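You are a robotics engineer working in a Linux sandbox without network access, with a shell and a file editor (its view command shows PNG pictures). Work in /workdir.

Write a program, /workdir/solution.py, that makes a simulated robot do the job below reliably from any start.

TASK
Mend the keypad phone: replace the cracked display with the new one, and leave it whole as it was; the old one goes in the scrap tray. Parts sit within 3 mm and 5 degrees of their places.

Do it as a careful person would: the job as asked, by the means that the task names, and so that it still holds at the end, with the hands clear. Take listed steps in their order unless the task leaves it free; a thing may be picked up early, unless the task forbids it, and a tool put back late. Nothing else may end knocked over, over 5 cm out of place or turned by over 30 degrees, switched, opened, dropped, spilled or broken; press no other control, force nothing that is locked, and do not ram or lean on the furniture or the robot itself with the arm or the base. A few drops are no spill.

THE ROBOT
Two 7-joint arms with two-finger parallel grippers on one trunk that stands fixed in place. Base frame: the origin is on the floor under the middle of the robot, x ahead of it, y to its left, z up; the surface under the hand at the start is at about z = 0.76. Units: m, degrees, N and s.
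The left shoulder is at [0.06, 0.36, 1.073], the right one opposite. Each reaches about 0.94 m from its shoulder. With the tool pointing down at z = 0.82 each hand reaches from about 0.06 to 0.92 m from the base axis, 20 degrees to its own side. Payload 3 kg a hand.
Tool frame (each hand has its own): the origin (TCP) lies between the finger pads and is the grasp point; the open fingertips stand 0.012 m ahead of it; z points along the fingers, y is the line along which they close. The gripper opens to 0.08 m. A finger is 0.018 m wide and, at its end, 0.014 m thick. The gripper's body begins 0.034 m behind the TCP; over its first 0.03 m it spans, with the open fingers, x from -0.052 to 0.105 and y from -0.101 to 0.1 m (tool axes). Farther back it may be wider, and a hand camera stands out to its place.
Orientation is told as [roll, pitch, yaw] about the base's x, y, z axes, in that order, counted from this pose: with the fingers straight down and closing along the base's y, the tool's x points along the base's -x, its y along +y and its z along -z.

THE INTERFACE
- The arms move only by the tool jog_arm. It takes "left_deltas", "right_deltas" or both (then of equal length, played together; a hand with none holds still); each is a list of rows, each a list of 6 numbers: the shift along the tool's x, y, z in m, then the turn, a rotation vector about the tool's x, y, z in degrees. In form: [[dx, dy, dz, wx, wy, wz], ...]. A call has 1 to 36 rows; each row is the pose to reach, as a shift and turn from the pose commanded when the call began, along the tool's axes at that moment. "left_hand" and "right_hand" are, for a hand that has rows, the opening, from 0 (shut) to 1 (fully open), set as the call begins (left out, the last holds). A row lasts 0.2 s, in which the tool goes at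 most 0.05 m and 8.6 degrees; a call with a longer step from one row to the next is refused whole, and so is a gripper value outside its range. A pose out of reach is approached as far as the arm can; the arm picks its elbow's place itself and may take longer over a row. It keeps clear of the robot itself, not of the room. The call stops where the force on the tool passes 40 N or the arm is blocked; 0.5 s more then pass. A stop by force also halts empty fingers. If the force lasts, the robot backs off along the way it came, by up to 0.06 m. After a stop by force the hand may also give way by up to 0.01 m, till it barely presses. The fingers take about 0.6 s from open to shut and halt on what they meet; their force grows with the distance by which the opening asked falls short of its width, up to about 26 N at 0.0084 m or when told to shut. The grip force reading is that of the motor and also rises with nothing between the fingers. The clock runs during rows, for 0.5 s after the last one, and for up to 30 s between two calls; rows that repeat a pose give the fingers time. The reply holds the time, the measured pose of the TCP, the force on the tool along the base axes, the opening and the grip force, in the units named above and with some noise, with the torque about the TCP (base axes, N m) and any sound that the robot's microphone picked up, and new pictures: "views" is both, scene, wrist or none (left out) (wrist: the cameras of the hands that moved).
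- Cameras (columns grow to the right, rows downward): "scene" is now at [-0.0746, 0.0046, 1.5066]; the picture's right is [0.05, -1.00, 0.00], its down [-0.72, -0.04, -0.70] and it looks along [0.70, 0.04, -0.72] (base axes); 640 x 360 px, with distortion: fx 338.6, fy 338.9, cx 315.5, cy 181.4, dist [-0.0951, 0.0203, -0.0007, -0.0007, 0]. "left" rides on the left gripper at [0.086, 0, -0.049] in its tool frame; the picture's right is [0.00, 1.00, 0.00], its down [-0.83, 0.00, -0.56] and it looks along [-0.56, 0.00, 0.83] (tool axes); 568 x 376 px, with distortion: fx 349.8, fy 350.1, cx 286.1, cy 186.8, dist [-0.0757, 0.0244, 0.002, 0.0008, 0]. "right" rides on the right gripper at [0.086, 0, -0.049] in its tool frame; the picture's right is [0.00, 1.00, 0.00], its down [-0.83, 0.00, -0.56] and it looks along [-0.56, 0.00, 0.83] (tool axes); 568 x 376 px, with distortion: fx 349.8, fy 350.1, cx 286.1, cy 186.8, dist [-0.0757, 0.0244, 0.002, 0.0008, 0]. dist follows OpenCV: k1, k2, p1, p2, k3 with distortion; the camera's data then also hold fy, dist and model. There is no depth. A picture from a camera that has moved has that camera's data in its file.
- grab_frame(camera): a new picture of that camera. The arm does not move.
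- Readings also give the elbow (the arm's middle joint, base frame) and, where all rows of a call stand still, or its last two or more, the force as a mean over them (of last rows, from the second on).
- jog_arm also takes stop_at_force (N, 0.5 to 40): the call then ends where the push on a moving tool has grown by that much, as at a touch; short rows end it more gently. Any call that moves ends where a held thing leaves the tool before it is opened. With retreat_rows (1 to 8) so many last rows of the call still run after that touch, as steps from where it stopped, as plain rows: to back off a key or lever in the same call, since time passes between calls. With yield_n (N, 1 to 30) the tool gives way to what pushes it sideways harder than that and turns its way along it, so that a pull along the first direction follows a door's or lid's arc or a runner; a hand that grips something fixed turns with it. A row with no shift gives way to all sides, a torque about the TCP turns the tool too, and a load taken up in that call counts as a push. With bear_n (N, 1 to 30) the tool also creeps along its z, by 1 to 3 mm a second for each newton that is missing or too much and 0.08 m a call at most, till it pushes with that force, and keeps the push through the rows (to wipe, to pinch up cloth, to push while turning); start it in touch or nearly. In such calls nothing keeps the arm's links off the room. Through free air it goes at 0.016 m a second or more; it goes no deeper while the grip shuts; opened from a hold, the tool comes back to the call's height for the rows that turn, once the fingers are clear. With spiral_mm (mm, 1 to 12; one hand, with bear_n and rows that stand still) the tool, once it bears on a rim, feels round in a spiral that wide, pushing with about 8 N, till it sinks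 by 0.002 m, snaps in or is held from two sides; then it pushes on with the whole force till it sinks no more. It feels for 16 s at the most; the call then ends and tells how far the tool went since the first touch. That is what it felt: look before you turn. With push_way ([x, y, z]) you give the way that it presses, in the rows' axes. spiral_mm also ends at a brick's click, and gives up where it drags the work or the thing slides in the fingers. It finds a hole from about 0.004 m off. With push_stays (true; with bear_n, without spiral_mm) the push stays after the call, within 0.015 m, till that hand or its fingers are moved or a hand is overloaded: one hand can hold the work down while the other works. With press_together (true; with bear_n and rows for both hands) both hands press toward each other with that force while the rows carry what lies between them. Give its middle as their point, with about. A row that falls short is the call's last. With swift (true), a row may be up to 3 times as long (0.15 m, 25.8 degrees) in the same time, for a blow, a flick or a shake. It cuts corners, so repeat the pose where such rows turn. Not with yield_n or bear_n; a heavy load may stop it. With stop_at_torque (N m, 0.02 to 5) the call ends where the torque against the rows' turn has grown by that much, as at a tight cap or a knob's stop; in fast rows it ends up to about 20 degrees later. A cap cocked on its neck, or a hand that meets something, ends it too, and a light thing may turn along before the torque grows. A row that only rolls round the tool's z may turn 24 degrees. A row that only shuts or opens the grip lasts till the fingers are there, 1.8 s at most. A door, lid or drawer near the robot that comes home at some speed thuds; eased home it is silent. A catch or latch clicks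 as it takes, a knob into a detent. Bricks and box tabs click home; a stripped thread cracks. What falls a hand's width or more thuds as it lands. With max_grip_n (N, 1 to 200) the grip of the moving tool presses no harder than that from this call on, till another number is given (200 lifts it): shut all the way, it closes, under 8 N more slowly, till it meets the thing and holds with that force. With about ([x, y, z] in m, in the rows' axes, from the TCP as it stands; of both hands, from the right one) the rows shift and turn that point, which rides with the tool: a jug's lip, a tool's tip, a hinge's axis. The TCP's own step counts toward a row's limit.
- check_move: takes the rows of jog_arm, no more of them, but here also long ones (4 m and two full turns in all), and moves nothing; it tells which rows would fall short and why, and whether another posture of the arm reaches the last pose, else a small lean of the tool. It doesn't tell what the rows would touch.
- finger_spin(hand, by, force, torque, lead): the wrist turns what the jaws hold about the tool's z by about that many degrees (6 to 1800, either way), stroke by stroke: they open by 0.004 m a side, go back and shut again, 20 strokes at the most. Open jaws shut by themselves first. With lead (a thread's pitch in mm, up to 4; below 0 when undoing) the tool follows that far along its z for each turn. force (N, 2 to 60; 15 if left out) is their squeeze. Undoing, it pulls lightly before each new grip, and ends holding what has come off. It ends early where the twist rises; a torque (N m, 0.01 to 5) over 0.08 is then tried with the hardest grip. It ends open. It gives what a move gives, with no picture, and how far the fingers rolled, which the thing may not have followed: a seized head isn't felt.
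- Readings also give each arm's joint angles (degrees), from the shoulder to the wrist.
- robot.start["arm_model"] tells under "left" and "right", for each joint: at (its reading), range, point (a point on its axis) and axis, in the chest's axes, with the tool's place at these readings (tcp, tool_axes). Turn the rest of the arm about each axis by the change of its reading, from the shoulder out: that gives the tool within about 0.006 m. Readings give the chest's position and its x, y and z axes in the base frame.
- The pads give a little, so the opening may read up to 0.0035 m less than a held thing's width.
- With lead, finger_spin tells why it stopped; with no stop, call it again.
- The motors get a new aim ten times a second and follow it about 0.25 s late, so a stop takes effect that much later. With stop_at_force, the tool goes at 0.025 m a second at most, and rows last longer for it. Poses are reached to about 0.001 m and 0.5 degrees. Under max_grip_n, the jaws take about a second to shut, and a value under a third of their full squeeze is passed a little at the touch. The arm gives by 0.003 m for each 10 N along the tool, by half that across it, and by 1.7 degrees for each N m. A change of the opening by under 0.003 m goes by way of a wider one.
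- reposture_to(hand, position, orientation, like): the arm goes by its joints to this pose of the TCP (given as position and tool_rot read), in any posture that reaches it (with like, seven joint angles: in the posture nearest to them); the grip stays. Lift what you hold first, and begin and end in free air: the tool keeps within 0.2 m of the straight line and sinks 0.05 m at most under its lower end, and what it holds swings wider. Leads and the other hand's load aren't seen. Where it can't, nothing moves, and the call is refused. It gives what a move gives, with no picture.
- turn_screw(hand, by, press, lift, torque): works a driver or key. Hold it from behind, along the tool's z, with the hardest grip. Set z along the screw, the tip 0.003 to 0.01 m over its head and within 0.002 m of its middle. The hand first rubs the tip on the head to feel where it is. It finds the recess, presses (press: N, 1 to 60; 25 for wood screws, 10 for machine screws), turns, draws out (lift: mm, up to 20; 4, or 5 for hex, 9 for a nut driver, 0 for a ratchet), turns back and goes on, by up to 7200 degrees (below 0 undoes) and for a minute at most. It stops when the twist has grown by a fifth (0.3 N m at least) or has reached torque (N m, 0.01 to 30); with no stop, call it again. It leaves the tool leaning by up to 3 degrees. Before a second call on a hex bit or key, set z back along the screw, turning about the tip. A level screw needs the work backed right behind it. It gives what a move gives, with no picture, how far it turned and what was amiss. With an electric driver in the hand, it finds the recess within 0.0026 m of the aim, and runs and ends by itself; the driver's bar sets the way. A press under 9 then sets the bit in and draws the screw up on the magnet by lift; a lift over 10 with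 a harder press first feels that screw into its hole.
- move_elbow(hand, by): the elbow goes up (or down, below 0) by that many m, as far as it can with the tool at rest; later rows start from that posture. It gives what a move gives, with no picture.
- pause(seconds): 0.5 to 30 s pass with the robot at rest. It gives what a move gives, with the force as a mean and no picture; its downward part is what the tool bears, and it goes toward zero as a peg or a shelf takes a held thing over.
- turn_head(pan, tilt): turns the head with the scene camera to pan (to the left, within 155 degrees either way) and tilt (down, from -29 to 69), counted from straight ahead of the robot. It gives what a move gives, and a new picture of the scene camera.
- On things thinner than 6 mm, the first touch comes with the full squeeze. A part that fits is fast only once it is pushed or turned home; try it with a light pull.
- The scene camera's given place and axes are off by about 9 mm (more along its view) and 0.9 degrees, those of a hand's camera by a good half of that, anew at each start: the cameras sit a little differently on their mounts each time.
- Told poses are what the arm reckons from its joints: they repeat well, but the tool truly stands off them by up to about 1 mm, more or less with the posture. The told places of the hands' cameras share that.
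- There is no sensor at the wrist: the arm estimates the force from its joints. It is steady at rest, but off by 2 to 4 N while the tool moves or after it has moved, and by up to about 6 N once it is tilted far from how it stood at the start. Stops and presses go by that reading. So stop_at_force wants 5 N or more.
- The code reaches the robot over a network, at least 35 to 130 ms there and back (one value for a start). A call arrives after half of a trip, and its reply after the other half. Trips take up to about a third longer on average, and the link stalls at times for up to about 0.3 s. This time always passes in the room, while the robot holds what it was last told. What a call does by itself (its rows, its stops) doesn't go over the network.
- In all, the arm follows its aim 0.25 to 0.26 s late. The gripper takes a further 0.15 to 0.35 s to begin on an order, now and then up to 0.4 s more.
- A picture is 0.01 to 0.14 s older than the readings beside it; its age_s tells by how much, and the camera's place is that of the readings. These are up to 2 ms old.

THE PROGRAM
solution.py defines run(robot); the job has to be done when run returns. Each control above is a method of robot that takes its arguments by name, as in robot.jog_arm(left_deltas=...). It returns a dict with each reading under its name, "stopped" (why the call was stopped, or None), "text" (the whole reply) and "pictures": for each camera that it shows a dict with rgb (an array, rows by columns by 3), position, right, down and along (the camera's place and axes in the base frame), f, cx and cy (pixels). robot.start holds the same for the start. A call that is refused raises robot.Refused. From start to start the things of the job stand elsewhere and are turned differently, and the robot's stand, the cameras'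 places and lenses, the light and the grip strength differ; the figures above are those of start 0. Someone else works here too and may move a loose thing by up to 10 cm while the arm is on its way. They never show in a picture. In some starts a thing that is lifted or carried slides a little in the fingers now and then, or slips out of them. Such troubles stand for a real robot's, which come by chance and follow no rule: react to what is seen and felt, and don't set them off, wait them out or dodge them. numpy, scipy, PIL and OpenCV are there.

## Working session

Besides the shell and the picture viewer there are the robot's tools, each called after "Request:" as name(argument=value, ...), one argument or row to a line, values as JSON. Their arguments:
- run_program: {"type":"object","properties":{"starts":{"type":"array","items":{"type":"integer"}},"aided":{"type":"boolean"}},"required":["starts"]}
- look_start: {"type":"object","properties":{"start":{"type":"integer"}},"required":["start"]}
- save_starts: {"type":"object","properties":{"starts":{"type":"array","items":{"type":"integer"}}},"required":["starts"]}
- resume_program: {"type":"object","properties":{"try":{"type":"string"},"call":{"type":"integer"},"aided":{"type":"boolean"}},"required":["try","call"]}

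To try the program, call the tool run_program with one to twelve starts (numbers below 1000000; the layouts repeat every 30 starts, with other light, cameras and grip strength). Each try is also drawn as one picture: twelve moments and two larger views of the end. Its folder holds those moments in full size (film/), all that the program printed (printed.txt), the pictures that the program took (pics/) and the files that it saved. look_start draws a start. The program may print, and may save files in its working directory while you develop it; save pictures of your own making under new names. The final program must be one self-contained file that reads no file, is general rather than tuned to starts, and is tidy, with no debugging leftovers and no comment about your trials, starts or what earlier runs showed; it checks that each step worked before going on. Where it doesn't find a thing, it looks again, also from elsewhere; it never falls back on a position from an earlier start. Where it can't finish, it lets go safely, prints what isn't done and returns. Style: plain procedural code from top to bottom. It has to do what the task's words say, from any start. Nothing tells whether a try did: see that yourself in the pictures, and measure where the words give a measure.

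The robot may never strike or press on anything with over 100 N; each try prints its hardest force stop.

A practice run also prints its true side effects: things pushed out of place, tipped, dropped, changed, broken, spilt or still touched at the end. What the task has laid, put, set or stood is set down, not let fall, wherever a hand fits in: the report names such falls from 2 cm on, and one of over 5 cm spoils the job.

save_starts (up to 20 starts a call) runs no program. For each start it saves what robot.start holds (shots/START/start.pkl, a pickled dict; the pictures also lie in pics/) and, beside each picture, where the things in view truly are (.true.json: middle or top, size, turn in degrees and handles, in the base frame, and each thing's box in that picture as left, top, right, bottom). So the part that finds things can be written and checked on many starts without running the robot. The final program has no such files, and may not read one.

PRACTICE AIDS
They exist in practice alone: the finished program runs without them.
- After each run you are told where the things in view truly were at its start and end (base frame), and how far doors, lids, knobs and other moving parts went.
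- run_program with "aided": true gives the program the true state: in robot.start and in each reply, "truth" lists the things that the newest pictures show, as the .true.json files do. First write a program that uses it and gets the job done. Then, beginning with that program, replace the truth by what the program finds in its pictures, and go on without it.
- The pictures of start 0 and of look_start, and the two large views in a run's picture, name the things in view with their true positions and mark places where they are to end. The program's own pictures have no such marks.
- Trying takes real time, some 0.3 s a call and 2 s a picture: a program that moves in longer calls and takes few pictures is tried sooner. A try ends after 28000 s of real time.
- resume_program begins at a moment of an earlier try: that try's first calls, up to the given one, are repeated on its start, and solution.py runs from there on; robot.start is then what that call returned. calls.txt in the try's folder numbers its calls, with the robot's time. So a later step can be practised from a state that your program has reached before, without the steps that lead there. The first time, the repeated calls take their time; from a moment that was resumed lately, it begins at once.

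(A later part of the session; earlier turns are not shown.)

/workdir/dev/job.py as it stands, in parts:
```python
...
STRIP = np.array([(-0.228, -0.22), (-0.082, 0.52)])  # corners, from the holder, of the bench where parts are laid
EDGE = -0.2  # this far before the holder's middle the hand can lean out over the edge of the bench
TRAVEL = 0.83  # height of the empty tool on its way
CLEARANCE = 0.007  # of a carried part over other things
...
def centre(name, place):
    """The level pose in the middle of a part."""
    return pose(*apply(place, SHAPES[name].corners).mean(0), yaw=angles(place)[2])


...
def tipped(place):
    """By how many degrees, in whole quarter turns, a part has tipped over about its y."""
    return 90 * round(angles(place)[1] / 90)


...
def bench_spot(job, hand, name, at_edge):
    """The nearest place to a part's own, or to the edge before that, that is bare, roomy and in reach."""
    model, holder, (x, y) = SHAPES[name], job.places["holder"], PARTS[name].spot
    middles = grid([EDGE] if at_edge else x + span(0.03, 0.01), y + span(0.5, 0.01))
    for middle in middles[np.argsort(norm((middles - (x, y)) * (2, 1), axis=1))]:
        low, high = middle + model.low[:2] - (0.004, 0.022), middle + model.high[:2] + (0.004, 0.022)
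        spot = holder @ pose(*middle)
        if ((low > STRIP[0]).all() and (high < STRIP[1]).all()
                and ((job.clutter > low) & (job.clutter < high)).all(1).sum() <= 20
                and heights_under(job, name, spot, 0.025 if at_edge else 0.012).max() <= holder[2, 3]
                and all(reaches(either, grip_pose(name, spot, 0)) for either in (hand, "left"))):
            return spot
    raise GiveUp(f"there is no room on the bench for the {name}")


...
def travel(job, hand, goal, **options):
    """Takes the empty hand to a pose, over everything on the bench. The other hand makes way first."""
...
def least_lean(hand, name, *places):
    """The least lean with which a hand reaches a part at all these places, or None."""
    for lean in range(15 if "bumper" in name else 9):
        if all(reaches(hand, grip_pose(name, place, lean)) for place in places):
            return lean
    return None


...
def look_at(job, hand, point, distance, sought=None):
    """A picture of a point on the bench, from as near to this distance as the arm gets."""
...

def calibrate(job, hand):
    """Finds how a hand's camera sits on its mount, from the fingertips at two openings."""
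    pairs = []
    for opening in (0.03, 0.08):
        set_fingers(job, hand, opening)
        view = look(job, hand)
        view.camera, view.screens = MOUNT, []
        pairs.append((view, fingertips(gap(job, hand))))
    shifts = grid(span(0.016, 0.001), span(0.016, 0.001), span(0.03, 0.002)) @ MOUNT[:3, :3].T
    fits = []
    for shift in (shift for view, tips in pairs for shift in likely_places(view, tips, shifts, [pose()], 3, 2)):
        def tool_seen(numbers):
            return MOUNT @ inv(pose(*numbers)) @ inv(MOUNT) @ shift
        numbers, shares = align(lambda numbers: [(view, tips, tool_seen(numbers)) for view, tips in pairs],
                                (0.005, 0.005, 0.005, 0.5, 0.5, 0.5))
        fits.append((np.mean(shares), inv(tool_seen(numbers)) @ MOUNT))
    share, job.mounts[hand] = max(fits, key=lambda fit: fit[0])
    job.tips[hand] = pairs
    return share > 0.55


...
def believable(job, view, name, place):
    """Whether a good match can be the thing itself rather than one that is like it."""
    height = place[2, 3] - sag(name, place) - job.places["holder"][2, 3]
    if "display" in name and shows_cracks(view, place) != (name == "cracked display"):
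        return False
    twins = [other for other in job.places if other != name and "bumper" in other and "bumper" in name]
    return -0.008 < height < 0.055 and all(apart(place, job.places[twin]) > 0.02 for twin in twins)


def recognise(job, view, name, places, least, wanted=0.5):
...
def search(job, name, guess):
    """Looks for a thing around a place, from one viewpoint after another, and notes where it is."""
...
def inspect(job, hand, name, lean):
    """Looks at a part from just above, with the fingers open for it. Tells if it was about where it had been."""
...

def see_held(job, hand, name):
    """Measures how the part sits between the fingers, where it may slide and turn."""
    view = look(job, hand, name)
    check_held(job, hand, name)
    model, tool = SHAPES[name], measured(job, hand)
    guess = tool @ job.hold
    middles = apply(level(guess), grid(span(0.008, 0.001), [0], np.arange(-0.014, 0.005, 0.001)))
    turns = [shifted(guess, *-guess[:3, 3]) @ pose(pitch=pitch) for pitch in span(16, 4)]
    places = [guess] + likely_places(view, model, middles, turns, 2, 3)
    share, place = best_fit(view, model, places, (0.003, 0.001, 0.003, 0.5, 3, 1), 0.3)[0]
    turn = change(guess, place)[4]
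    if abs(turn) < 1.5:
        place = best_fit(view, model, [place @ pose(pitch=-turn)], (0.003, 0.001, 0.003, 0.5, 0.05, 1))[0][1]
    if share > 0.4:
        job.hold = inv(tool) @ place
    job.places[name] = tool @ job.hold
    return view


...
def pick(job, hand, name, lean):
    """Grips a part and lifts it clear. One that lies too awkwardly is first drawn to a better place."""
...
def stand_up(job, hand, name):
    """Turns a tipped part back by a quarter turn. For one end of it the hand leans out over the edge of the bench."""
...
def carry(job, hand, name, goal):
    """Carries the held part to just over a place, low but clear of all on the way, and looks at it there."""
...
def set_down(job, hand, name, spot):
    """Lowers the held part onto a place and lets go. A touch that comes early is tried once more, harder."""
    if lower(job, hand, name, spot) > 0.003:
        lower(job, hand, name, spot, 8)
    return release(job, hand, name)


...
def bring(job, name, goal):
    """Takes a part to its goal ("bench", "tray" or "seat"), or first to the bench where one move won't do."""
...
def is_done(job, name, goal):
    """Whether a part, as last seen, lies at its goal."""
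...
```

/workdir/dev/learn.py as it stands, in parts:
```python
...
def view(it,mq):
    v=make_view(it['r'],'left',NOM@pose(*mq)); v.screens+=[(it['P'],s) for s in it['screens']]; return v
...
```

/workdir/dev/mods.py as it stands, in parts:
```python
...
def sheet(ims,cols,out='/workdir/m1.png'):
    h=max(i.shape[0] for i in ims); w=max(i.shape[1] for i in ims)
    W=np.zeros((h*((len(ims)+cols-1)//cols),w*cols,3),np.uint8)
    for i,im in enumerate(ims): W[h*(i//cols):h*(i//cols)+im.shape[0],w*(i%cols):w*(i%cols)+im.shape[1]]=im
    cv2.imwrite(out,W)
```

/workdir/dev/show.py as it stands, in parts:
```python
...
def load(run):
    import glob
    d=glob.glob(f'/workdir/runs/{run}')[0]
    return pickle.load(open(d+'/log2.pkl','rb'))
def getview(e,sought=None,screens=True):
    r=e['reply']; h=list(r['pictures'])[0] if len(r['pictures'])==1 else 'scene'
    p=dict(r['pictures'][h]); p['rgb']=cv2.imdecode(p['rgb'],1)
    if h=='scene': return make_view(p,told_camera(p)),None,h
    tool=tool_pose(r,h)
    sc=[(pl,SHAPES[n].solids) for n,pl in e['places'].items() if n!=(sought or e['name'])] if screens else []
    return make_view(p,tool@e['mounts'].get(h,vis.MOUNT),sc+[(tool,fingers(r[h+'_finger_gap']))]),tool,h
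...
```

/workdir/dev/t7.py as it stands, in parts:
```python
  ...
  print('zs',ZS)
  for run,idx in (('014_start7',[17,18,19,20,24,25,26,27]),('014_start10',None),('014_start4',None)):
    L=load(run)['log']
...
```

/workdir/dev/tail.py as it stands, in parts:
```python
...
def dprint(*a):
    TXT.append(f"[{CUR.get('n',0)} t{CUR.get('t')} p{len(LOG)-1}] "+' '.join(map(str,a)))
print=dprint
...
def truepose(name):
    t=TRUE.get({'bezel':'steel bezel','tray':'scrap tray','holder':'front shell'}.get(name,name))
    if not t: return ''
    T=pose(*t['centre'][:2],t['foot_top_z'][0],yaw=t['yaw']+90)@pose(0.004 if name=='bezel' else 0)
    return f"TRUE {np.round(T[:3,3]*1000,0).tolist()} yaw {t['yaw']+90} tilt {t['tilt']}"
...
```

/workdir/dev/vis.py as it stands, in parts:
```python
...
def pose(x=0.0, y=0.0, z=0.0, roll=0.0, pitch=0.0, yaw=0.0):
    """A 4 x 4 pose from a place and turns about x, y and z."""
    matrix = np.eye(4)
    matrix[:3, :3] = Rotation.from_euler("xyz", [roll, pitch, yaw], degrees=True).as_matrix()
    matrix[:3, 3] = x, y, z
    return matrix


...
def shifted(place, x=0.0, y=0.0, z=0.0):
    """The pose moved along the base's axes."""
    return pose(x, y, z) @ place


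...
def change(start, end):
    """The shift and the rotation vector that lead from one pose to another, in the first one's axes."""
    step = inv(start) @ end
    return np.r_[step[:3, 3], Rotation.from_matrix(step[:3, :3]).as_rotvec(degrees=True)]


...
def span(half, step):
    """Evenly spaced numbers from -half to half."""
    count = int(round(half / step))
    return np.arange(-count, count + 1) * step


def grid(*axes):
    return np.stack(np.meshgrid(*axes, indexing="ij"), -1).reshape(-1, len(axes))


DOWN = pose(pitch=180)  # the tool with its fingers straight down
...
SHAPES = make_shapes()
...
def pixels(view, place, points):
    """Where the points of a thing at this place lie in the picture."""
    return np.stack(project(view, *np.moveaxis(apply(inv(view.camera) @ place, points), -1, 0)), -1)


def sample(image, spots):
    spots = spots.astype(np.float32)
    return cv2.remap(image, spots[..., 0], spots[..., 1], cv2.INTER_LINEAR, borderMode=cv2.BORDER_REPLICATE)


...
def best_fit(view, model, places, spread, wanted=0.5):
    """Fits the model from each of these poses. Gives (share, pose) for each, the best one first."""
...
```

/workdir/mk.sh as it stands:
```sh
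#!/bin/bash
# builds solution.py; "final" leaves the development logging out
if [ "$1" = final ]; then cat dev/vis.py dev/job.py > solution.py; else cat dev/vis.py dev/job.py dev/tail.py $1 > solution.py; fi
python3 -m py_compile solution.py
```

```bash
cd /workdir; cat > dev/x1.py <<'EOF'

# ---- dev only: tips the plain bumper round all its sides
def work(job, steps):
    name='plain bumper'
    search(job,name,pose(0.53,0.517,0.76))
    travel(job,'left',pose(0.53,0.45,0.84)@DOWN)
    for x in (0.49,0.54,0.59):
        for y in (0.1,0.2,0.3,0.4,0.5,0.6,0.7):
            out=[]
            for turn in (0,85):
                T=pose(x,y,0.767)@pose(pitch=turn)@pose(0.001, 0, 0.0035, pitch=-60) @ DOWN @ pose(z=-0.012)
                up=pose(x,y,0.84)@DOWN
                r=job.robot._r.check_move(left_deltas=[change(job.aims['left'],p).tolist() for p in (up,shifted(T,z=0.04),T)])
                out.append(r['text'][:110].replace('\n',' '))
            dprint('reach',x,y,out)
    for k in range(3):
        if is_done(job,name,'bench'): break
        bring(job,name,'bench')
    for k in range(2):
        place=job.places[name]; m=SHAPES[name]
        job.places[name]=centre(name,place)@pose(pitch=-90)@pose(*-(m.low+m.high)/2)
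        stand_up(job,'left',name)
        inspect(job,'left',name,0)
    for d in (0.24,0.19,0.3):
        for dy in (0,0.1):
            look_at(job,'left',job.places[name][:3,3]+(0,dy,0),d)
    for k in range(3):
        if is_done(job,name,'bench'): break
        bring(job,name,'bench')
EOF
./mk.sh dev/x1.py
```

```text
(no output)
```

Request:
resume_program(
  try="014_start7",
  call=44,
  aided=true,
)

```text
start 7: the program ran to its end; ended at 259 s after 147 calls; force stops 0; side effects: none; picture: runs/015_start7/film.png
truly, at the start (base frame, m): new display middle [0.66, 0.092, 0.776], turned -81.0 degrees; steel bezel middle [0.762, 0.195, 0.794], turned -90.0 degrees; keypad middle [0.71, 0.195, 0.796], turned -90.0 degrees; phone chassis middle [0.74, 0.195, 0.786], turned -90.0 degrees; front shell middle [0.74, 0.195, 0.794], turned -90.0 degrees; torch bumper middle [0.801, 0.195, 0.795], turned -90.0 degrees; plain bumper middle [0.678, 0.195, 0.794], turned -90.0 degrees; cracked display middle [0.766, 0.195, 0.793], turned -90.0 degrees; scrap top [0.675, -0.071, 0.764], turned -68.0 degrees; scrap tray middle [0.675, -0.071, 0.77], turned -68.0 degrees; leaflet middle [0.782, 0.573, 0.862], turned -80.0 degrees; display rest middle [0.66, 0.092, 0.766], turned -81.0 degrees; charging plug middle [0.723, -0.18, 0.763], turned -90.0 degrees; charging cable middle [0.691, -0.263, 0.763]
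truly, at the end (base frame, m): new display middle [0.66, 0.092, 0.776], turned -81.0 degrees; keypad middle [0.71, 0.195, 0.796], turned -90.0 degrees; phone chassis middle [0.74, 0.195, 0.786], turned -90.0 degrees; front shell middle [0.74, 0.195, 0.794], turned -90.0 degrees; torch bumper middle [0.801, 0.195, 0.795], turned -90.0 degrees; plain bumper middle [0.54, 0.592, 0.768], turned -90.0 degrees; cracked display middle [0.766, 0.195, 0.793], turned -90.0 degrees; scrap top [0.675, -0.071, 0.764], turned -68.0 degrees; charging cable middle [0.691, -0.263, 0.763]; leaflet middle [0.782, 0.573, 0.862], turned -80.0 degrees; bench charger middle [0.79, -0.41, 0.777], turned -90.0 degrees; charging plug middle [0.723, -0.18, 0.763], turned -90.0 degrees
cpu 25 t 259.2 OK []
```

```bash
cd /workdir; cut -c1-260 runs/015_start7/trace.txt; grep stand_up runs/015_start7/moves.txt | grep -v search | cut -c1-170 | head -24
```

```text
[6 t78.5 p2]   mount left [-0.2, -1.4, 12.5, 0.0, -0.1, -0.5] True
[10 t84.1 p4]   mount right [0.1, -2.2, 0.1, 0.2, 0.1, -0.2] True
[15 t92.1 p7]   holder [739.5, 194.8, 760.8, 0.0, 0.0, 0.2] TRUE [740.0, 195.0, 789.0] yaw 0.0 tilt 0 mount [-0.6, -1.4, 12.4, 0.1, 0.2, -0.5]
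[21 t103.4 p10]   anywhere tray [676.0, -72.6, 760.7, 1.1, 0.3, 21.8] [0.91, 0.77, 0.62, 0.49] TRUE [675.0, -71.0, 760.0] yaw 22.0 tilt 0
[23 t107.3 p11]   near tray [675.1, -70.5, 760.9, -0.0, 0.0, 21.7] [0.9, 0.9] TRUE [675.0, -71.0, 760.0] yaw 22.0 tilt 0
[25 t110.1 p12]   anywhere new display [660.1, 91.5, 772.9, -0.3, 0.2, 8.7] [0.97, 0.96, 0.47, 0.44] TRUE [660.0, 92.0, 773.0] yaw 9.0 tilt 0
[27 t113.3 p13]   near new display [660.2, 91.8, 773.4, -0.0, 0.0, 8.8] [0.97, 0.97] TRUE [660.0, 92.0, 773.0] yaw 9.0 tilt 0
[29 t118.1 p14]   anywhere plain bumper [536.9, 516.6, 766.1, -0.0, -90.0, 1.3] [0.98, 0.68, 0.66, 0.61] TRUE [530.0, 517.0, 760.0] yaw 1.0 tilt 90
[31 t124.9 p15]   near plain bumper [536.9, 517.1, 765.9, -0.0, -90.0, 1.2] [0.98, 0.98, 0.7, 0.6] TRUE [530.0, 517.0, 760.0] yaw 1.0 tilt 90
[32 t126.5 p15] reach 0.49 0.1 ['every row is in reach', 'every row is in reach']
[32 t126.5 p15] reach 0.49 0.2 ['left hand would fall short: row 3 (row 3: joint 2, 5 at its end (1 is at the shoulder); short by 0.019 m and 0', 'every row is in reach']
[32 t126.5 p15] reach 0.49 0.3 ['left hand would fall short: row 2, 3 (row 2: joint 5 at its end (1 is at the shoulder); short by 0.003 m and 7', 'every row is in reach']
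[32 t126.5 p15] reach 0.49 0.4 ['left hand would fall short: row 2, 3 (row 2: joint 5 at its end (1 is at the shoulder); short by 0.004 m and 9', 'every row is in reach']
[32 t126.5 p15] reach 0.49 0.5 ['every row is in reach', 'every row is in reach']
[32 t126.5 p15] reach 0.49 0.6 ['every row is in reach', 'every row is in reach']
[32 t126.5 p15] reach 0.49 0.7 ['every row is in reach', 'every row is in reach']
[32 t126.5 p15] reach 0.54 0.1 ['every row is in reach', 'every row is in reach']
[32 t126.5 p15] reach 0.54 0.2 ['left hand would fall short: row 3 (row 3: joint 2, 5 at its end (1 is at the shoulder); short by 0.021 m and 1', 'every row is in reach']
[32 t126.5 p15] reach 0.54 0.3 ['left hand would fall short: row 2, 3 (row 2: joint 5, 7 at its end (1 is at the shoulder); short by 0.003 m an', 'every row is in reach']
[32 t126.5 p15] reach 0.54 0.4 ['left hand would fall short: row 2, 3 (row 2: joint 2, 5 at its end (1 is at the shoulder); short by 0.004 m an', 'every row is in reach']
[32 t126.5 p15] reach 0.54 0.5 ['every row is in reach', 'every row is in reach']
[32 t126.5 p15] reach 0.54 0.6 ['every row is in reach', 'every row is in reach']
[32 t126.5 p15] reach 0.54 0.7 ['every row is in reach', 'every row is in reach']
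[32 t126.5 p15] reach 0.59 0.1 ['every row is in reach', 'every row is in reach']
[32 t126.5 p15] reach 0.59 0.2 ['left hand would fall short: row 3 (row 3: joint 2, 5 at its end (1 is at the shoulder); short by 0.012 m and 1', 'every row is in reach']
[32 t126.5 p15] reach 0.59 0.3 ['left hand would fall short: row 2, 3 (row 2: joint 5, 7 at its end (1 is at the shoulder); short by 0.002 m an', 'every row is in reach']
[32 t126.5 p15] reach 0.59 0.4 ['left hand would fall short: row 2, 3 (row 2: joint 5 at its end (1 is at the shoulder); short by 0.002 m and 5', 'every row is in reach']
[32 t126.5 p15] reach 0.59 0.5 ['every row is in reach', 'every row is in reach']
[32 t126.5 p15] reach 0.59 0.6 ['every row is in reach', 'every row is in reach']
[32 t126.5 p15] reach 0.59 0.7 ['every row is in reach', 'every row is in reach']
[32 t126.5 p15] ===== plain bumper bench
[32 t126.5 p15]   spot [-0.2, 0.4] 965
[34 t131.7 p16]   near plain bumper [537.3, 517.3, 765.6, 0.0, -90.0, 1.2] [0.98, 0.98, 0.63, 0.53] TRUE [530.0, 517.0, 760.0] yaw 1.0 tilt 90
[37 t135.4 p17]   near plain bumper [537.6, 517.5, 765.7, -0.0, -90.0, 1.5] [0.84, 0.84, 0.6, 0.46] TRUE [530.0, 517.0, 760.0] yaw 1.0 tilt 90
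[42 t141.4 p18]   held plain bumper [8.1, 0.0, -7.7, -0.0, -92.1, -0.0] [0.96, 0.96, 0.69] at [537.3, 517.7, 781.6, 0.1, -92.1, 1.6] TRUE [529.0, 516.0, 775.0] yaw 1.0 tilt 91
[42 t141.4 p18]   spot [-0.2, 0.4] 965
[44 t144.1 p19]   held plain bumper [8.1, 0.0, -7.7, 0.0, -92.1, 0.1] [0.96] at [546.2, 594.6, 780.1, 0.0, -90.0, 0.5] TRUE [538.0, 594.0, 774.0] yaw 0.0 tilt 88
[45 t146.5 p19]   lower plain bumper -0.1
[48 t150.0 p20]   near plain bumper [545.7, 593.6, 765.8, -0.0, -90.0, 0.3] [0.99, 0.98, 0.71, 0.5] TRUE [538.0, 593.0, 760.0] yaw 0.0 tilt 90
[48 t150.0 p20] ===== plain bumper bench
[48 t150.0 p20]   spot [-0.2, 0.4] 965
[59 t172.7 p21]   anywhere plain bumper [537.9, 592.9, 761.2, -0.0, 0.0, 0.4] [0.98, 0.98, 0.69, 0.66] TRUE [540.0, 593.0, 760.0] yaw 0.0 tilt 0
[61 t179.5 p22]   near plain bumper [538.4, 593.1, 760.9, -0.0, 0.0, 0.2] [0.98, 0.98, 0.98, 0.65] TRUE [540.0, 593.0, 760.0] yaw 0.0 tilt 0
[61 t179.5 p22]   stood up plain bumper [538.4, 593.1, 760.9, -0.0, 0.0, 0.2] TRUE [540.0, 593.0, 760.0] yaw 0.0 tilt 0
[72 t199.8 p23]   anywhere plain bumper [529.1, 591.7, 768.1, -0.0, 90.0, 0.7] [0.97, 0.73, 0.73, 0.59] TRUE [540.0, 592.0, 760.0] yaw 0.0 tilt 90
[74 t206.2 p24]   near plain bumper [529.9, 592.0, 766.5, -0.0, 90.0, 0.5] [0.98, 0.98, 0.72, 0.71] TRUE [540.0, 592.0, 760.0] yaw 0.0 tilt 90
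[74 t206.2 p24]   stood up plain bumper [529.9, 592.0, 766.5, -0.0, 90.0, 0.5] TRUE [540.0, 592.0, 760.0] yaw 0.0 tilt 90
[76 t209.0 p25]   near plain bumper [530.5, 592.4, 765.8, -0.0, 90.0, 0.6] [0.97, 0.97, 0.69, 0.49] TRUE [540.0, 592.0, 760.0] yaw 0.0 tilt 90
[87 t229.4 p26]   anywhere plain bumper [538.9, 591.6, 761.5, 0.0, -0.0, 0.7] [0.96, 0.95, 0.69, 0.64] TRUE [540.0, 592.0, 760.0] yaw 0.0 tilt 180
[89 t236.3 p27]   near plain bumper [539.2, 592.1, 760.9, 0.0, 0.0, -0.2] [0.99, 0.99, 0.98, 0.65] TRUE [540.0, 592.0, 760.0] yaw 0.0 tilt 180
[89 t236.3 p27]   stood up plain bumper [539.2, 592.1, 760.9, 0.0, 0.0, -0.2] TRUE [540.0, 592.0, 760.0] yaw 0.0 tilt 180
[91 t239.1 p28]   near plain bumper [539.5, 592.1, 760.4, -0.0, -0.0, 0.1] [0.98, 0.98, 0.98, 0.64] TRUE [540.0, 592.0, 760.0] yaw 0.0 tilt 180
[103 t255.6 p34] The phone is mended and whole, and the cracked display is in the scrap tray.
49 t151.9 bring/bring/stand_up/travel left [0.5373, 0.594, 0.836] [-0.2, 0.1, 0.5] F[1.8, -1.8, 1.7] gap 0.0703  
50 t155.9 bring/bring/stand_up left [0.5272, 0.594, 0.7902] [-0.3, -60.0, 0.7] F[-0.7, -5.4, 0.8] gap 0.0703  
51 t157.8 bring/bring/stand_up left [0.5285, 0.5936, 0.7778] [-0.4, -60.0, 0.7] F[-1.0, -6.3, 1.2] gap 0.0703  
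52 t159.2 bring/bring/stand_up left [0.5287, 0.5938, 0.7758] [-0.4, -60.0, 0.7] F[-1.3, -6.5, 1.0] gap 0.0703  
53 t160.7 bring/bring/stand_up/shut_on/set_fingers left [0.5283, 0.5936, 0.7753] [-0.4, -60.0, 0.6] F[-1.2, -6.5, 1.7] gap 0.0584  
54 t164.2 bring/bring/stand_up left [0.5458, 0.593, 0.7907] [0.0, 24.9, 0.4] F[1.5, -2.1, 1.7] gap 0.0584  
55 t166.5 bring/bring/stand_up left [0.5465, 0.5938, 0.7788] [0.0, 25.3, 0.4] F[0.9, -1.8, 3.7] gap 0.0584 TOUCH 
56 t168.0 bring/bring/stand_up/set_fingers left [0.546, 0.5939, 0.7786] [0.0, 25.3, 0.4] F[0.9, -1.4, 2.6] gap 0.0683  
57 t169.9 bring/bring/stand_up left [0.5383, 0.5934, 0.8356] [-0.2, 0.0, 0.2] F[1.9, -1.7, 1.8] gap 0.0683  
62 t181.1 stand_up/travel left [0.5387, 0.5933, 0.839] [-0.2, 0.0, -0.2] F[0.4, -1.2, 1.9] gap 0.0711  
63 t183.7 stand_up left [0.5285, 0.5932, 0.7938] [0.1, -60.0, 0.0] F[-1.0, -6.1, 0.6] gap 0.0711  
64 t185.6 stand_up left [0.529, 0.593, 0.7802] [-0.1, -60.0, 0.1] F[-0.8, -6.0, 1.9] gap 0.0711  
65 t186.6 stand_up left [0.5291, 0.5927, 0.779] [0.0, -60.0, 0.0] F[-0.9, -5.8, 2.0] gap 0.0711  
66 t187.8 stand_up/shut_on/set_fingers left [0.5291, 0.5927, 0.7789] [-0.1, -60.0, 0.0] F[-0.7, -5.8, 1.6] gap 0.0584  
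67 t191.2 stand_up left [0.5467, 0.5928, 0.795] [0.1, 25.2, 0.0] F[1.8, -1.4, 1.5] gap 0.0584  
68 t194.1 stand_up left [0.5473, 0.5924, 0.7769] [0.1, 25.2, 0.0] F[1.3, -0.9, 4.3] gap 0.0584 TOUCH 
69 t195.3 stand_up/set_fingers left [0.5473, 0.5924, 0.7769] [0.1, 25.2, 0.0] F[1.3, -0.9, 4.0] gap 0.0683  
70 t197.2 stand_up left [0.5387, 0.5927, 0.8386] [0.2, 0.0, -0.2] F[0.6, -1.4, 1.8] gap 0.0683  
77 t210.4 stand_up/travel left [0.5392, 0.5927, 0.836] [0.0, 0.1, 0.6] F[0.9, -2.2, 2.2] gap 0.0711  
78 t213.0 stand_up left [0.5292, 0.5928, 0.7912] [0.3, -60.1, 0.4] F[-0.2, -5.9, 1.9] gap 0.0711  
79 t215.0 stand_up left [0.5294, 0.5925, 0.7774] [0.2, -60.1, 0.5] F[-0.5, -5.5, 1.7] gap 0.0711  
80 t216.2 stand_up left [0.5295, 0.5924, 0.7754] [0.2, -60.0, 0.5] F[-0.3, -5.2, 1.0] gap 0.0711  
81 t217.9 stand_up/shut_on/set_fingers left [0.5295, 0.5925, 0.7754] [0.2, -60.0, 0.5] F[-0.1, -5.0, 0.8] gap 0.0584  
82 t221.3 stand_up left [0.5471, 0.5932, 0.7915] [0.1, 24.9, 0.6] F[1.2, -0.9, 2.6] gap 0.0584  
```

```bash
cd /workdir/dev; python3 - <<'EOF'
from show import *
ims=[]
for r in ('013_start6','013_start17','014_start11','014_start10','015_start7','014_start4'):
    c=load(r)['clutter']; im=np.zeros((80,380,3),np.uint8)+60
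    for x,y in c: im[int(round((-0.082-x)/0.002)),int(round((0.52-y)/0.002))]=255
    im=cv2.resize(im,None,fx=2,fy=2,interpolation=0); cv2.putText(im,r,(300,20),0,0.5,(0,255,255)); ims.append(im)
sheet(ims,2,'/workdir/m2.png')
EOF
python3 show.py 015_start7 26 27 28 21 22 31 raw sc=2.5 cols=3 crop=170,110,400,270
```

```text
(no output)
```

View /workdir/m2.png

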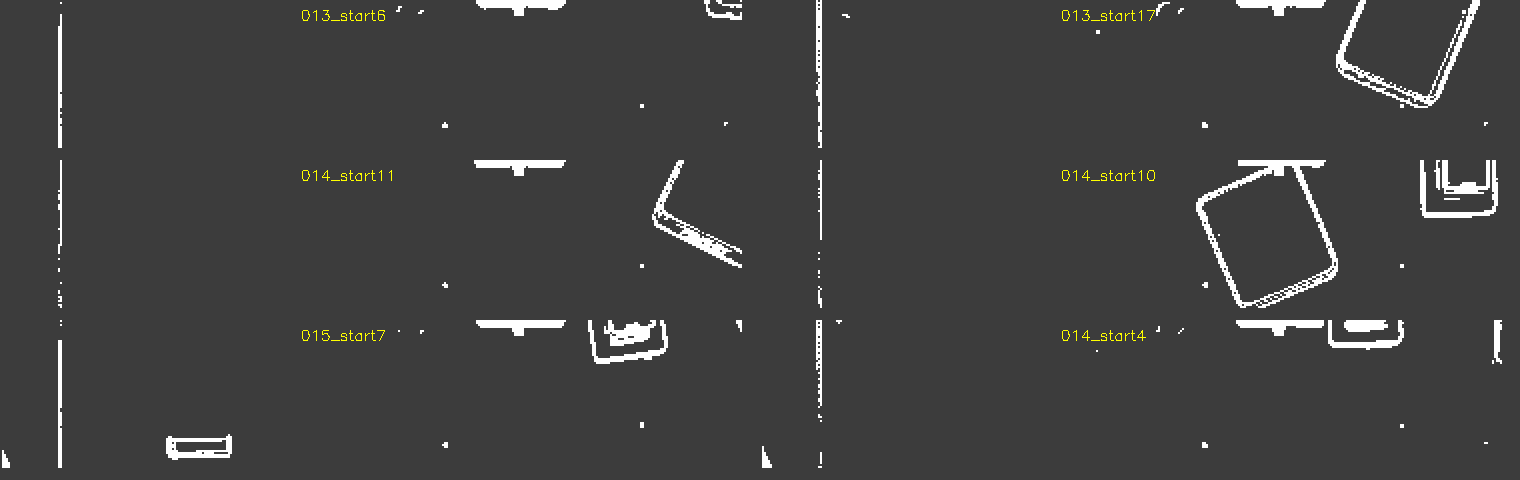

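View /workdir/m1.png

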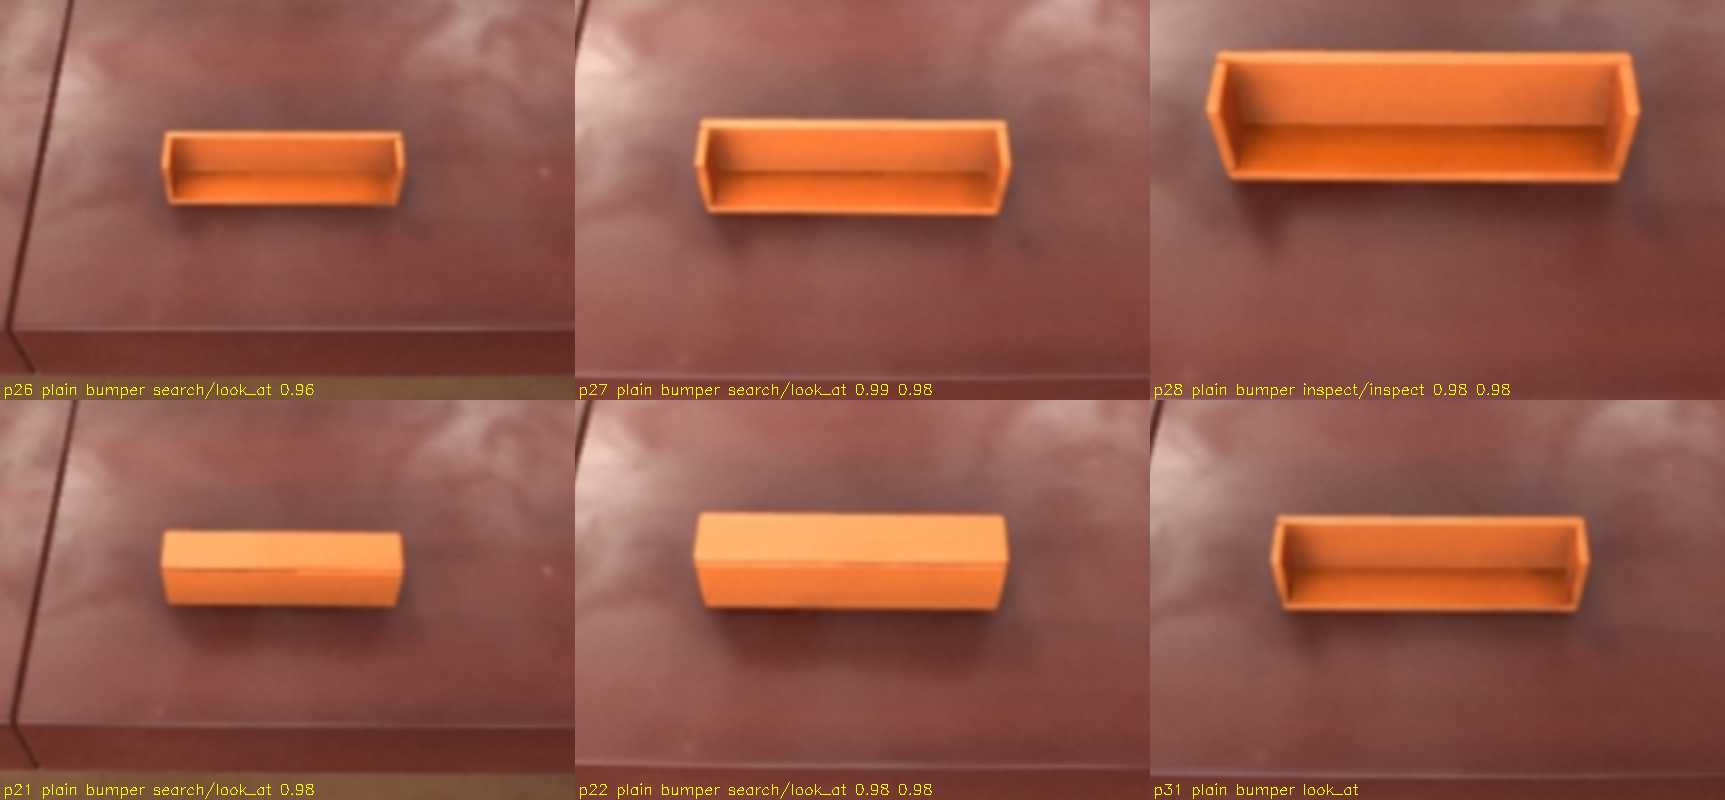

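```bash
cd /workdir/dev; cat > t8.py <<'EOF'
from show import *
import glob,os
def ratio(view,middle):
    rims, inside = (sample(view.image[..., 1], pixels(view, middle, grid(span(0.003, 0.001), (-y, y), [0.0082]))[:, None]).mean() for y in (0.0283, 0.0255))
    return inside/rims
up=[];dn=[]
for d in sorted(glob.glob('/workdir/runs/01[345]_*')):
    L=load(os.path.basename(d))['log']
    for i,e in enumerate(L):
        tr=[t for t in e['reply'].get('truth',[]) if t['name']=='plain bumper']
        if not tr or tr[0]['tilt'] not in(0,180) or 'scene' in e['reply']['pictures'] or e['stack'][-1] in('calibrate','see_held'): continue
        if tr[0]['tilt']==0 and not any(n=='plain bumper' for n,s,T in e['fits']): continue
        v,tool,h=getview(e,'plain bumper')
        T=pose(*tr[0]['centre'][:2],tr[0]['foot_top_z'][0],yaw=tr[0]['yaw']+90)
        s,T=best_fit(v,SHAPES['plain bumper'],[T],(0.004,0.004,0.006,0.05,0.05,5),0.2)[0]
        (dn if tr[0]['tilt'] else up).append((round(float(ratio(v,centre('plain bumper',T))),2),round(s,2),e['stack'][-1],os.path.basename(d),i))
print(len(up),sorted(up)[:6],sorted(up)[-2:]); print(sorted(dn))
EOF
python3 t8.py
```

```text
61 [(0.99, np.float64(0.99), 'release', '013_start1', 18), (1.0, np.float64(0.96), 'pick', '013_start5', 14), (1.0, np.float64(0.97), 'inspect', '014_start11', 14), (1.0, np.float64(0.97), 'release', '013_start17', 92), (1.0, np.float64(0.97), 'release', '014_start12', 81), (1.0, np.float64(0.98), 'inspect', '014_start4', 14)] [(1.04, np.float64(0.97), 'pick', '013_start2', 15), (1.05, np.float64(0.98), 'look_at', '015_start7', 21)]
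[(0.55, np.float64(0.99), 'look_at', '015_start7', 27), (0.56, np.float64(0.98), 'inspect', '015_start7', 28), (0.57, np.float64(0.96), 'look_at', '015_start7', 31), (0.6, np.float64(0.96), 'look_at', '015_start7', 26), (0.6, np.float64(0.99), 'look_at', '015_start7', 29), (0.61, np.float64(0.98), 'look_at', '015_start7', 30), (0.61, np.float64(0.99), 'look_at', '015_start7', 33), (0.63, np.float64(0.99), 'look_at', '015_start7', 34), (0.65, np.float64(0.98), 'look_at', '015_start7', 32)]
```

```bash
cd /workdir/dev; python3 - <<'EOF'
v=open('vis.py').read(); j=open('job.py').read()
def rep(s,a,b):
    assert s.count(a)==1,(s.count(a),a)
    return s.replace(a,b)
v+='''

def shows_hollow(view, middle):
    """Whether the plain bumper about this middle turns its open side up: bright rims round a dark inside."""
    rims, inside = (sample(view.image[..., 1], pixels(view, middle, grid(span(0.003, 0.001), (-y, y), [0.0082]))[None])
                    for y in (0.0283, 0.0255))
    return inside.mean() < 0.8 * rims.mean()
'''
j=rep(j,'''        return False
    twins =''','''        return False
    if name == "plain bumper" and tipped(place) % 180 == 0:
        if shows_hollow(view, centre(name, place)) != (tipped(place) != 0):
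            return False
    twins =''')
j=rep(j,'''EDGE = -0.2  # this far before the holder's middle the hand can lean out over the edge of the bench
''','''EDGE = -0.2  # this far before the holder's middle the hand can lean out over the edge of the bench,
STIFF = (0.12, 0.5)  # except between these y, straight before the left shoulder, where its wrist would lock
''')
j=rep(j,'''        if ((low > STRIP[0]).all() and (high < STRIP[1]).all()
''','''        if ((low > STRIP[0]).all() and (high < STRIP[1]).all() and not (at_edge and STIFF[0] < spot[1, 3] < STIFF[1])
''')
open('vis.py','w').write(v); open('job.py','w').write(j)
EOF
cat > x1.py <<'EOF'

# ---- dev only: tips the torch bumper round all its sides
def work(job, steps):
    bring(job,'plain bumper','bench')
    name='torch bumper'
    pick(job,'left',name,least_lean('left',name,job.places[name]))
    spot=bench_spot(job,'left',name,True); carry(job,'left',name,spot); set_down(job,'left',name,spot)
    for x in (0.49,0.59):
        out=[]
        for y in (0.0,0.05,0.1,0.12,0.14,0.16,0.18,0.42,0.44,0.46,0.48,0.5):
            T=pose(x,y,0.767)@pose(0.001, 0, 0.0035, pitch=-60) @ DOWN @ pose(z=-0.012)
            up=pose(x,y,0.84)@DOWN
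            r=job.robot._r.check_move(left_deltas=[change(job.aims['left'],p).tolist() for p in (up,shifted(T,z=0.04),T)])
            out.append((y,'every' in r['text']))
        dprint('reach',x,out)
    for k in range(4):
        place=job.places[name]; m=SHAPES[name]
        job.places[name]=centre(name,place)@pose(pitch=90)@pose(*-(m.low+m.high)/2)
        stand_up(job,'left',name)
        inspect(job,'left',name,0)
EOF
cd ..; ./mk.sh dev/x1.py
```

```text
(no output)
```

Request:
run_program(
  starts=[6,4],
  aided=true,
)

```text
start 6: the program ran to its end; ended at 238 s after 145 calls; force stops 0; side effects: none; picture: runs/016_start6/film.png
truly, at the start (base frame, m): new display middle [0.666, -0.082, 0.776], turned -84.0 degrees; steel bezel middle [0.712, 0.045, 0.794], turned -90.0 degrees; keypad middle [0.66, 0.045, 0.796], turned -90.0 degrees; phone chassis middle [0.69, 0.045, 0.786], turned -90.0 degrees; front shell middle [0.69, 0.045, 0.794], turned -90.0 degrees; torch bumper middle [0.751, 0.045, 0.795], turned -90.0 degrees; plain bumper middle [0.628, 0.045, 0.794], turned -90.0 degrees; cracked display middle [0.716, 0.045, 0.793], turned -90.0 degrees; scrap top [0.639, -0.195, 0.764], turned -94.0 degrees; scrap tray middle [0.639, -0.195, 0.77], turned -94.0 degrees; charging plug middle [0.673, -0.33, 0.763], turned -90.0 degrees; charging cable middle [0.641, -0.413, 0.763]; display rest middle [0.666, -0.082, 0.766], turned -84.0 degrees; phone with a flat battery middle [0.8, -0.26, 0.764], turned 90.0 degrees; spare battery middle [0.815, -0.19, 0.763], turned -90.0 degrees; leaflet middle [0.732, 0.445, 0.862], turned -81.0 degrees
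truly, at the end (base frame, m): new display middle [0.666, -0.082, 0.776], turned -84.0 degrees; keypad middle [0.66, 0.045, 0.796], turned -90.0 degrees; front shell middle [0.69, 0.045, 0.794], turned -90.0 degrees; torch bumper middle [0.471, 0.503, 0.767], turned -91.0 degrees; plain bumper middle [0.495, 0.384, 0.768], turned -90.0 degrees; cracked display middle [0.716, 0.045, 0.793], turned -90.0 degrees; scrap top [0.639, -0.195, 0.764], turned -94.0 degrees; charging cable middle [0.641, -0.413, 0.763]; leaflet middle [0.732, 0.445, 0.862], turned -81.0 degrees; charging plug middle [0.673, -0.33, 0.763], turned -90.0 degrees; scrap tray middle [0.639, -0.195, 0.77], turned -94.0 degrees; bench charger middle [0.74, -0.56, 0.777], turned -90.0 degrees
truly, parts that move: warming plate key slides from 0 (shut) to 2 (open) mm: -0 at the start, -0 to -0 on the way, -0 at the end
cpu 33 t 238.2 OK []

start 4: the program ran to its end; ended at 236 s after 145 calls; force stops 0; side effects: none; picture: runs/016_start4/film.png
truly, at the start (base frame, m): new display middle [0.724, 0.112, 0.776], turned -88.0 degrees; steel bezel middle [0.812, 0.195, 0.794], turned -90.0 degrees; keypad middle [0.76, 0.195, 0.796], turned -90.0 degrees; phone chassis middle [0.79, 0.195, 0.786], turned -90.0 degrees; front shell middle [0.79, 0.195, 0.794], turned -90.0 degrees; torch bumper middle [0.851, 0.195, 0.795], turned -90.0 degrees; plain bumper middle [0.728, 0.195, 0.794], turned -90.0 degrees; cracked display middle [0.816, 0.195, 0.793], turned -90.0 degrees; scrap top [0.712, -0.074, 0.764], turned -93.0 degrees; scrap tray middle [0.712, -0.074, 0.77], turned -93.0 degrees; charging plug middle [0.773, -0.18, 0.763], turned -90.0 degrees; charging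 cable middle [0.741, -0.263, 0.763]; display rest middle [0.724, 0.112, 0.766], turned -88.0 degrees; phone with a flat battery middle [0.9, -0.11, 0.764], turned 90.0 degrees; leaflet middle [0.833, 0.509, 0.862], turned -76.0 degrees
truly, at the end (base frame, m): new display middle [0.724, 0.112, 0.776], turned -88.0 degrees; keypad middle [0.76, 0.195, 0.796], turned -90.0 degrees; phone chassis middle [0.79, 0.195, 0.786], turned -90.0 degrees; front shell middle [0.79, 0.195, 0.794], turned -90.0 degrees; torch bumper middle [0.567, 0.645, 0.767], turned -91.0 degrees; plain bumper middle [0.595, 0.534, 0.768], turned -90.0 degrees; cracked display middle [0.816, 0.195, 0.793], turned -90.0 degrees; scrap top [0.712, -0.074, 0.764], turned -93.0 degrees; charging cable middle [0.741, -0.263, 0.763]; leaflet middle [0.833, 0.509, 0.862], turned -76.0 degrees
cpu 31 t 235.7 OK []
```

```bash
cd /workdir; tail -n +8 runs/016_start6/trace.txt | cut -c1-230;  grep -E "stood|reach" runs/016_start4/trace.txt | cut -c1-230; cd dev; python3 show.py 016_start6 23 25 26 28 29 31 32 34 35 sc=2.3 cols=3 crop=160,100,410,270
```

```text
[27 t44.1 p13] ===== plain bumper bench
[29 t47.4 p14]   near plain bumper [627.9, 44.6, 785.1, 0.0, 0.0, -0.0] [0.97, 0.97] TRUE [628.0, 45.0, 785.0] yaw 0.0 tilt 0
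[34 t53.8 p14]    * bring/bring/pick  ['heard: pop']
[36 t55.8 p15]   held plain bumper [-0.5, 0.0, -18.4, -0.0, 0.0, -0.0] [0.98] at [627.9, 44.8, 807.6, -0.0, 0.0, -0.1] TRUE [628.0, 45.0, 808.0] yaw 0.0 tilt 0
[36 t55.8 p15]   spot [-0.195, 0.34] 387
[38 t61.3 p16]   held plain bumper [-0.5, 0.0, -18.4, 0.0, 0.0, 0.1] [0.98] at [495.7, 384.1, 775.2, 0.0, 0.0, 0.0] TRUE [495.0, 384.0, 775.0] yaw 0.0 tilt 0
[39 t64.1 p16]   lower plain bumper -1.0
[42 t67.7 p17]   near plain bumper [494.9, 384.3, 760.4, 0.0, 0.0, -0.1] [0.99, 0.99, 0.99, 0.63] TRUE [495.0, 384.0, 760.0] yaw 0.0 tilt 0
[44 t72.8 p18]   near torch bumper [750.6, 44.5, 785.2, -0.0, -0.0, -0.1] [0.84, 0.84] TRUE [751.0, 45.0, 785.0] yaw 0.0 tilt 0
[49 t79.1 p18]    * pick  ['heard: pop']
[51 t81.0 p19]   held torch bumper [-0.2, 0.0, -18.5, -0.1, 0.0, -0.2] [0.97] at [751.4, 44.7, 807.3, -0.1, 0.0, -0.2] TRUE [751.0, 45.0, 807.0] yaw 0.0 tilt 0
[51 t81.0 p19]   spot [-0.2, 0.46] 387
[53 t88.7 p20]   held torch bumper [-0.1, 0.0, -18.6, 0.1, 0.0, -0.0] [0.95] at [489.5, 504.1, 774.4, 0.1, 0.0, 0.5] TRUE [489.0, 504.0, 775.0] yaw 0.0 tilt 0
[54 t91.2 p20]   lower torch bumper -1.0
[57 t94.8 p21]   near torch bumper [490.2, 503.7, 760.1, 0.0, -0.0, -0.1] [0.9, 0.9, 0.57, 0.45] TRUE [490.0, 504.0, 760.0] yaw 0.0 tilt 0
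[57 t94.8 p21] reach 0.49 [(0.0, True), (0.05, True), (0.1, True), (0.12, True), (0.14, True), (0.16, True), (0.18, True), (0.42, False), (0.44, True), (0.46, True), (0.48, True), (0.5, True)]
[57 t94.8 p21] reach 0.59 [(0.0, True), (0.05, True), (0.1, True), (0.12, True), (0.14, True), (0.16, True), (0.18, True), (0.42, False), (0.44, False), (0.46, True), (0.48, True), (0.5, True)]
[68 t120.7 p22]   anywhere torch bumper [498.8, 503.4, 767.0, -0.3, -84.7, -1.1] [0.93, 0.74, 0.67, 0.66] TRUE [490.0, 504.0, 760.0] yaw -1.0 tilt 90
[70 t129.9 p23]   near torch bumper [499.5, 503.5, 766.1, -0.0, -83.9, -0.8] [0.93, 0.93, 0.92, 0.66] TRUE [490.0, 504.0, 760.0] yaw -1.0 tilt 90
[70 t129.9 p23]   stood up torch bumper [499.5, 503.5, 766.1, -0.0, -83.9, -0.8] TRUE [490.0, 504.0, 760.0] yaw -1.0 tilt 90
[72 t133.1 p24]   near torch bumper [499.5, 503.3, 766.1, 0.4, -84.9, -0.6] [0.93, 0.92, 0.92, 0.66] TRUE [490.0, 504.0, 760.0] yaw -1.0 tilt 90
[83 t154.0 p25]   anywhere torch bumper [470.7, 504.0, 776.1, 0.0, 180.0, -0.9] [0.81, 0.75, 0.75, 0.64] TRUE [473.0, 504.0, 760.0] yaw -1.0 tilt 90
[85 t162.2 p26]   near torch bumper [479.8, 503.6, 767.2, 0.0, -90.0, -1.0] [0.79, 0.79, 0.76, 0.75] TRUE [473.0, 504.0, 760.0] yaw -1.0 tilt 90
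[85 t162.2 p26]   stood up torch bumper [479.8, 503.6, 767.2, 0.0, -90.0, -1.0] TRUE [473.0, 504.0, 760.0] yaw -1.0 tilt 90
[87 t165.4 p27]   near torch bumper [463.9, 504.0, 766.8, 0.0, 90.0, -1.3] [0.77, 0.7, 0.7, 0.65] TRUE [473.0, 504.0, 760.0] yaw -1.0 tilt 90
[89 t167.9 p28]   near torch bumper [463.8, 503.9, 766.6, -0.0, 90.0, -1.1] [0.75, 0.75, 0.59, 0.56] TRUE [473.0, 504.0, 760.0] yaw -1.0 tilt 90
[100 t189.1 p29]   anywhere torch bumper [470.8, 503.6, 761.5, -0.0, -0.0, -1.5] [0.89, 0.69, 0.61, 0.61] TRUE [472.0, 504.0, 760.0] yaw -1.0 tilt 0
[102 t197.4 p30]   near torch bumper [471.2, 503.6, 760.7, -0.0, -0.0, -1.2] [0.9, 0.9, 0.9, 0.63] TRUE [472.0, 504.0, 760.0] yaw -1.0 tilt 0
[102 t197.4 p30]   stood up torch bumper [471.2, 503.6, 760.7, -0.0, -0.0, -1.2] TRUE [472.0, 504.0, 760.0] yaw -1.0 tilt 0
[104 t200.4 p31]   near torch bumper [471.7, 503.6, 760.1, -0.0, -0.0, -1.2] [0.88, 0.88, 0.88, 0.6] TRUE [472.0, 504.0, 760.0] yaw -1.0 tilt 0
[115 t222.9 p32]   anywhere torch bumper [480.2, 503.2, 766.9, 0.6, -84.8, -1.1] [0.94, 0.71, 0.67, 0.64] TRUE [471.0, 503.0, 760.0] yaw -1.0 tilt 90
[117 t231.6 p33]   near torch bumper [480.3, 503.0, 766.0, 0.3, -84.5, -1.2] [0.93, 0.93, 0.93, 0.66] TRUE [471.0, 503.0, 760.0] yaw -1.0 tilt 90
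[117 t231.6 p33]   stood up torch bumper [480.3, 503.0, 766.0, 0.3, -84.5, -1.2] TRUE [471.0, 503.0, 760.0] yaw -1.0 tilt 90
[119 t234.6 p34]   near torch bumper [480.5, 502.9, 766.0, -0.1, -85.0, -1.4] [0.93, 0.93, 0.66, 0.49] TRUE [471.0, 503.0, 760.0] yaw -1.0 tilt 90
[119 t234.6 p34] The phone is mended and whole, and the cracked display is in the scrap tray.
[57 t95.0 p21] reach 0.49 [(0.0, True), (0.05, True), (0.1, True), (0.12, True), (0.14, True), (0.16, True), (0.18, True), (0.42, False), (0.44, True), (0.46, True), (0.48, True), (0.5, True)]
[57 t95.0 p21] reach 0.59 [(0.0, True), (0.05, True), (0.1, True), (0.12, True), (0.14, True), (0.16, True), (0.18, True), (0.42, False), (0.44, False), (0.46, True), (0.48, True), (0.5, True)]
[70 t128.8 p23]   stood up torch bumper [597.1, 644.3, 766.2, -0.4, -84.0, 0.4] TRUE [588.0, 645.0, 760.0] yaw 1.0 tilt 90
[85 t160.6 p26]   stood up torch bumper [566.9, 644.6, 775.6, -0.0, 180.0, -0.7] TRUE [570.0, 645.0, 760.0] yaw -1.0 tilt 90
[102 t195.3 p30]   stood up torch bumper [567.7, 644.8, 760.5, 0.0, -0.0, -0.8] TRUE [568.0, 645.0, 760.0] yaw -1.0 tilt 0
[117 t227.7 p33]   stood up torch bumper [576.5, 644.4, 766.1, 0.0, -83.7, -0.7] TRUE [567.0, 645.0, 760.0] yaw -1.0 tilt 90Traceback (most recent call last):
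  File "/workdir/dev/show.py", line 24, in <module>
    e=L[int(a)]; v,tool,h=getview(e)
      ~^^^^^^^^
IndexError: list index out of range
```

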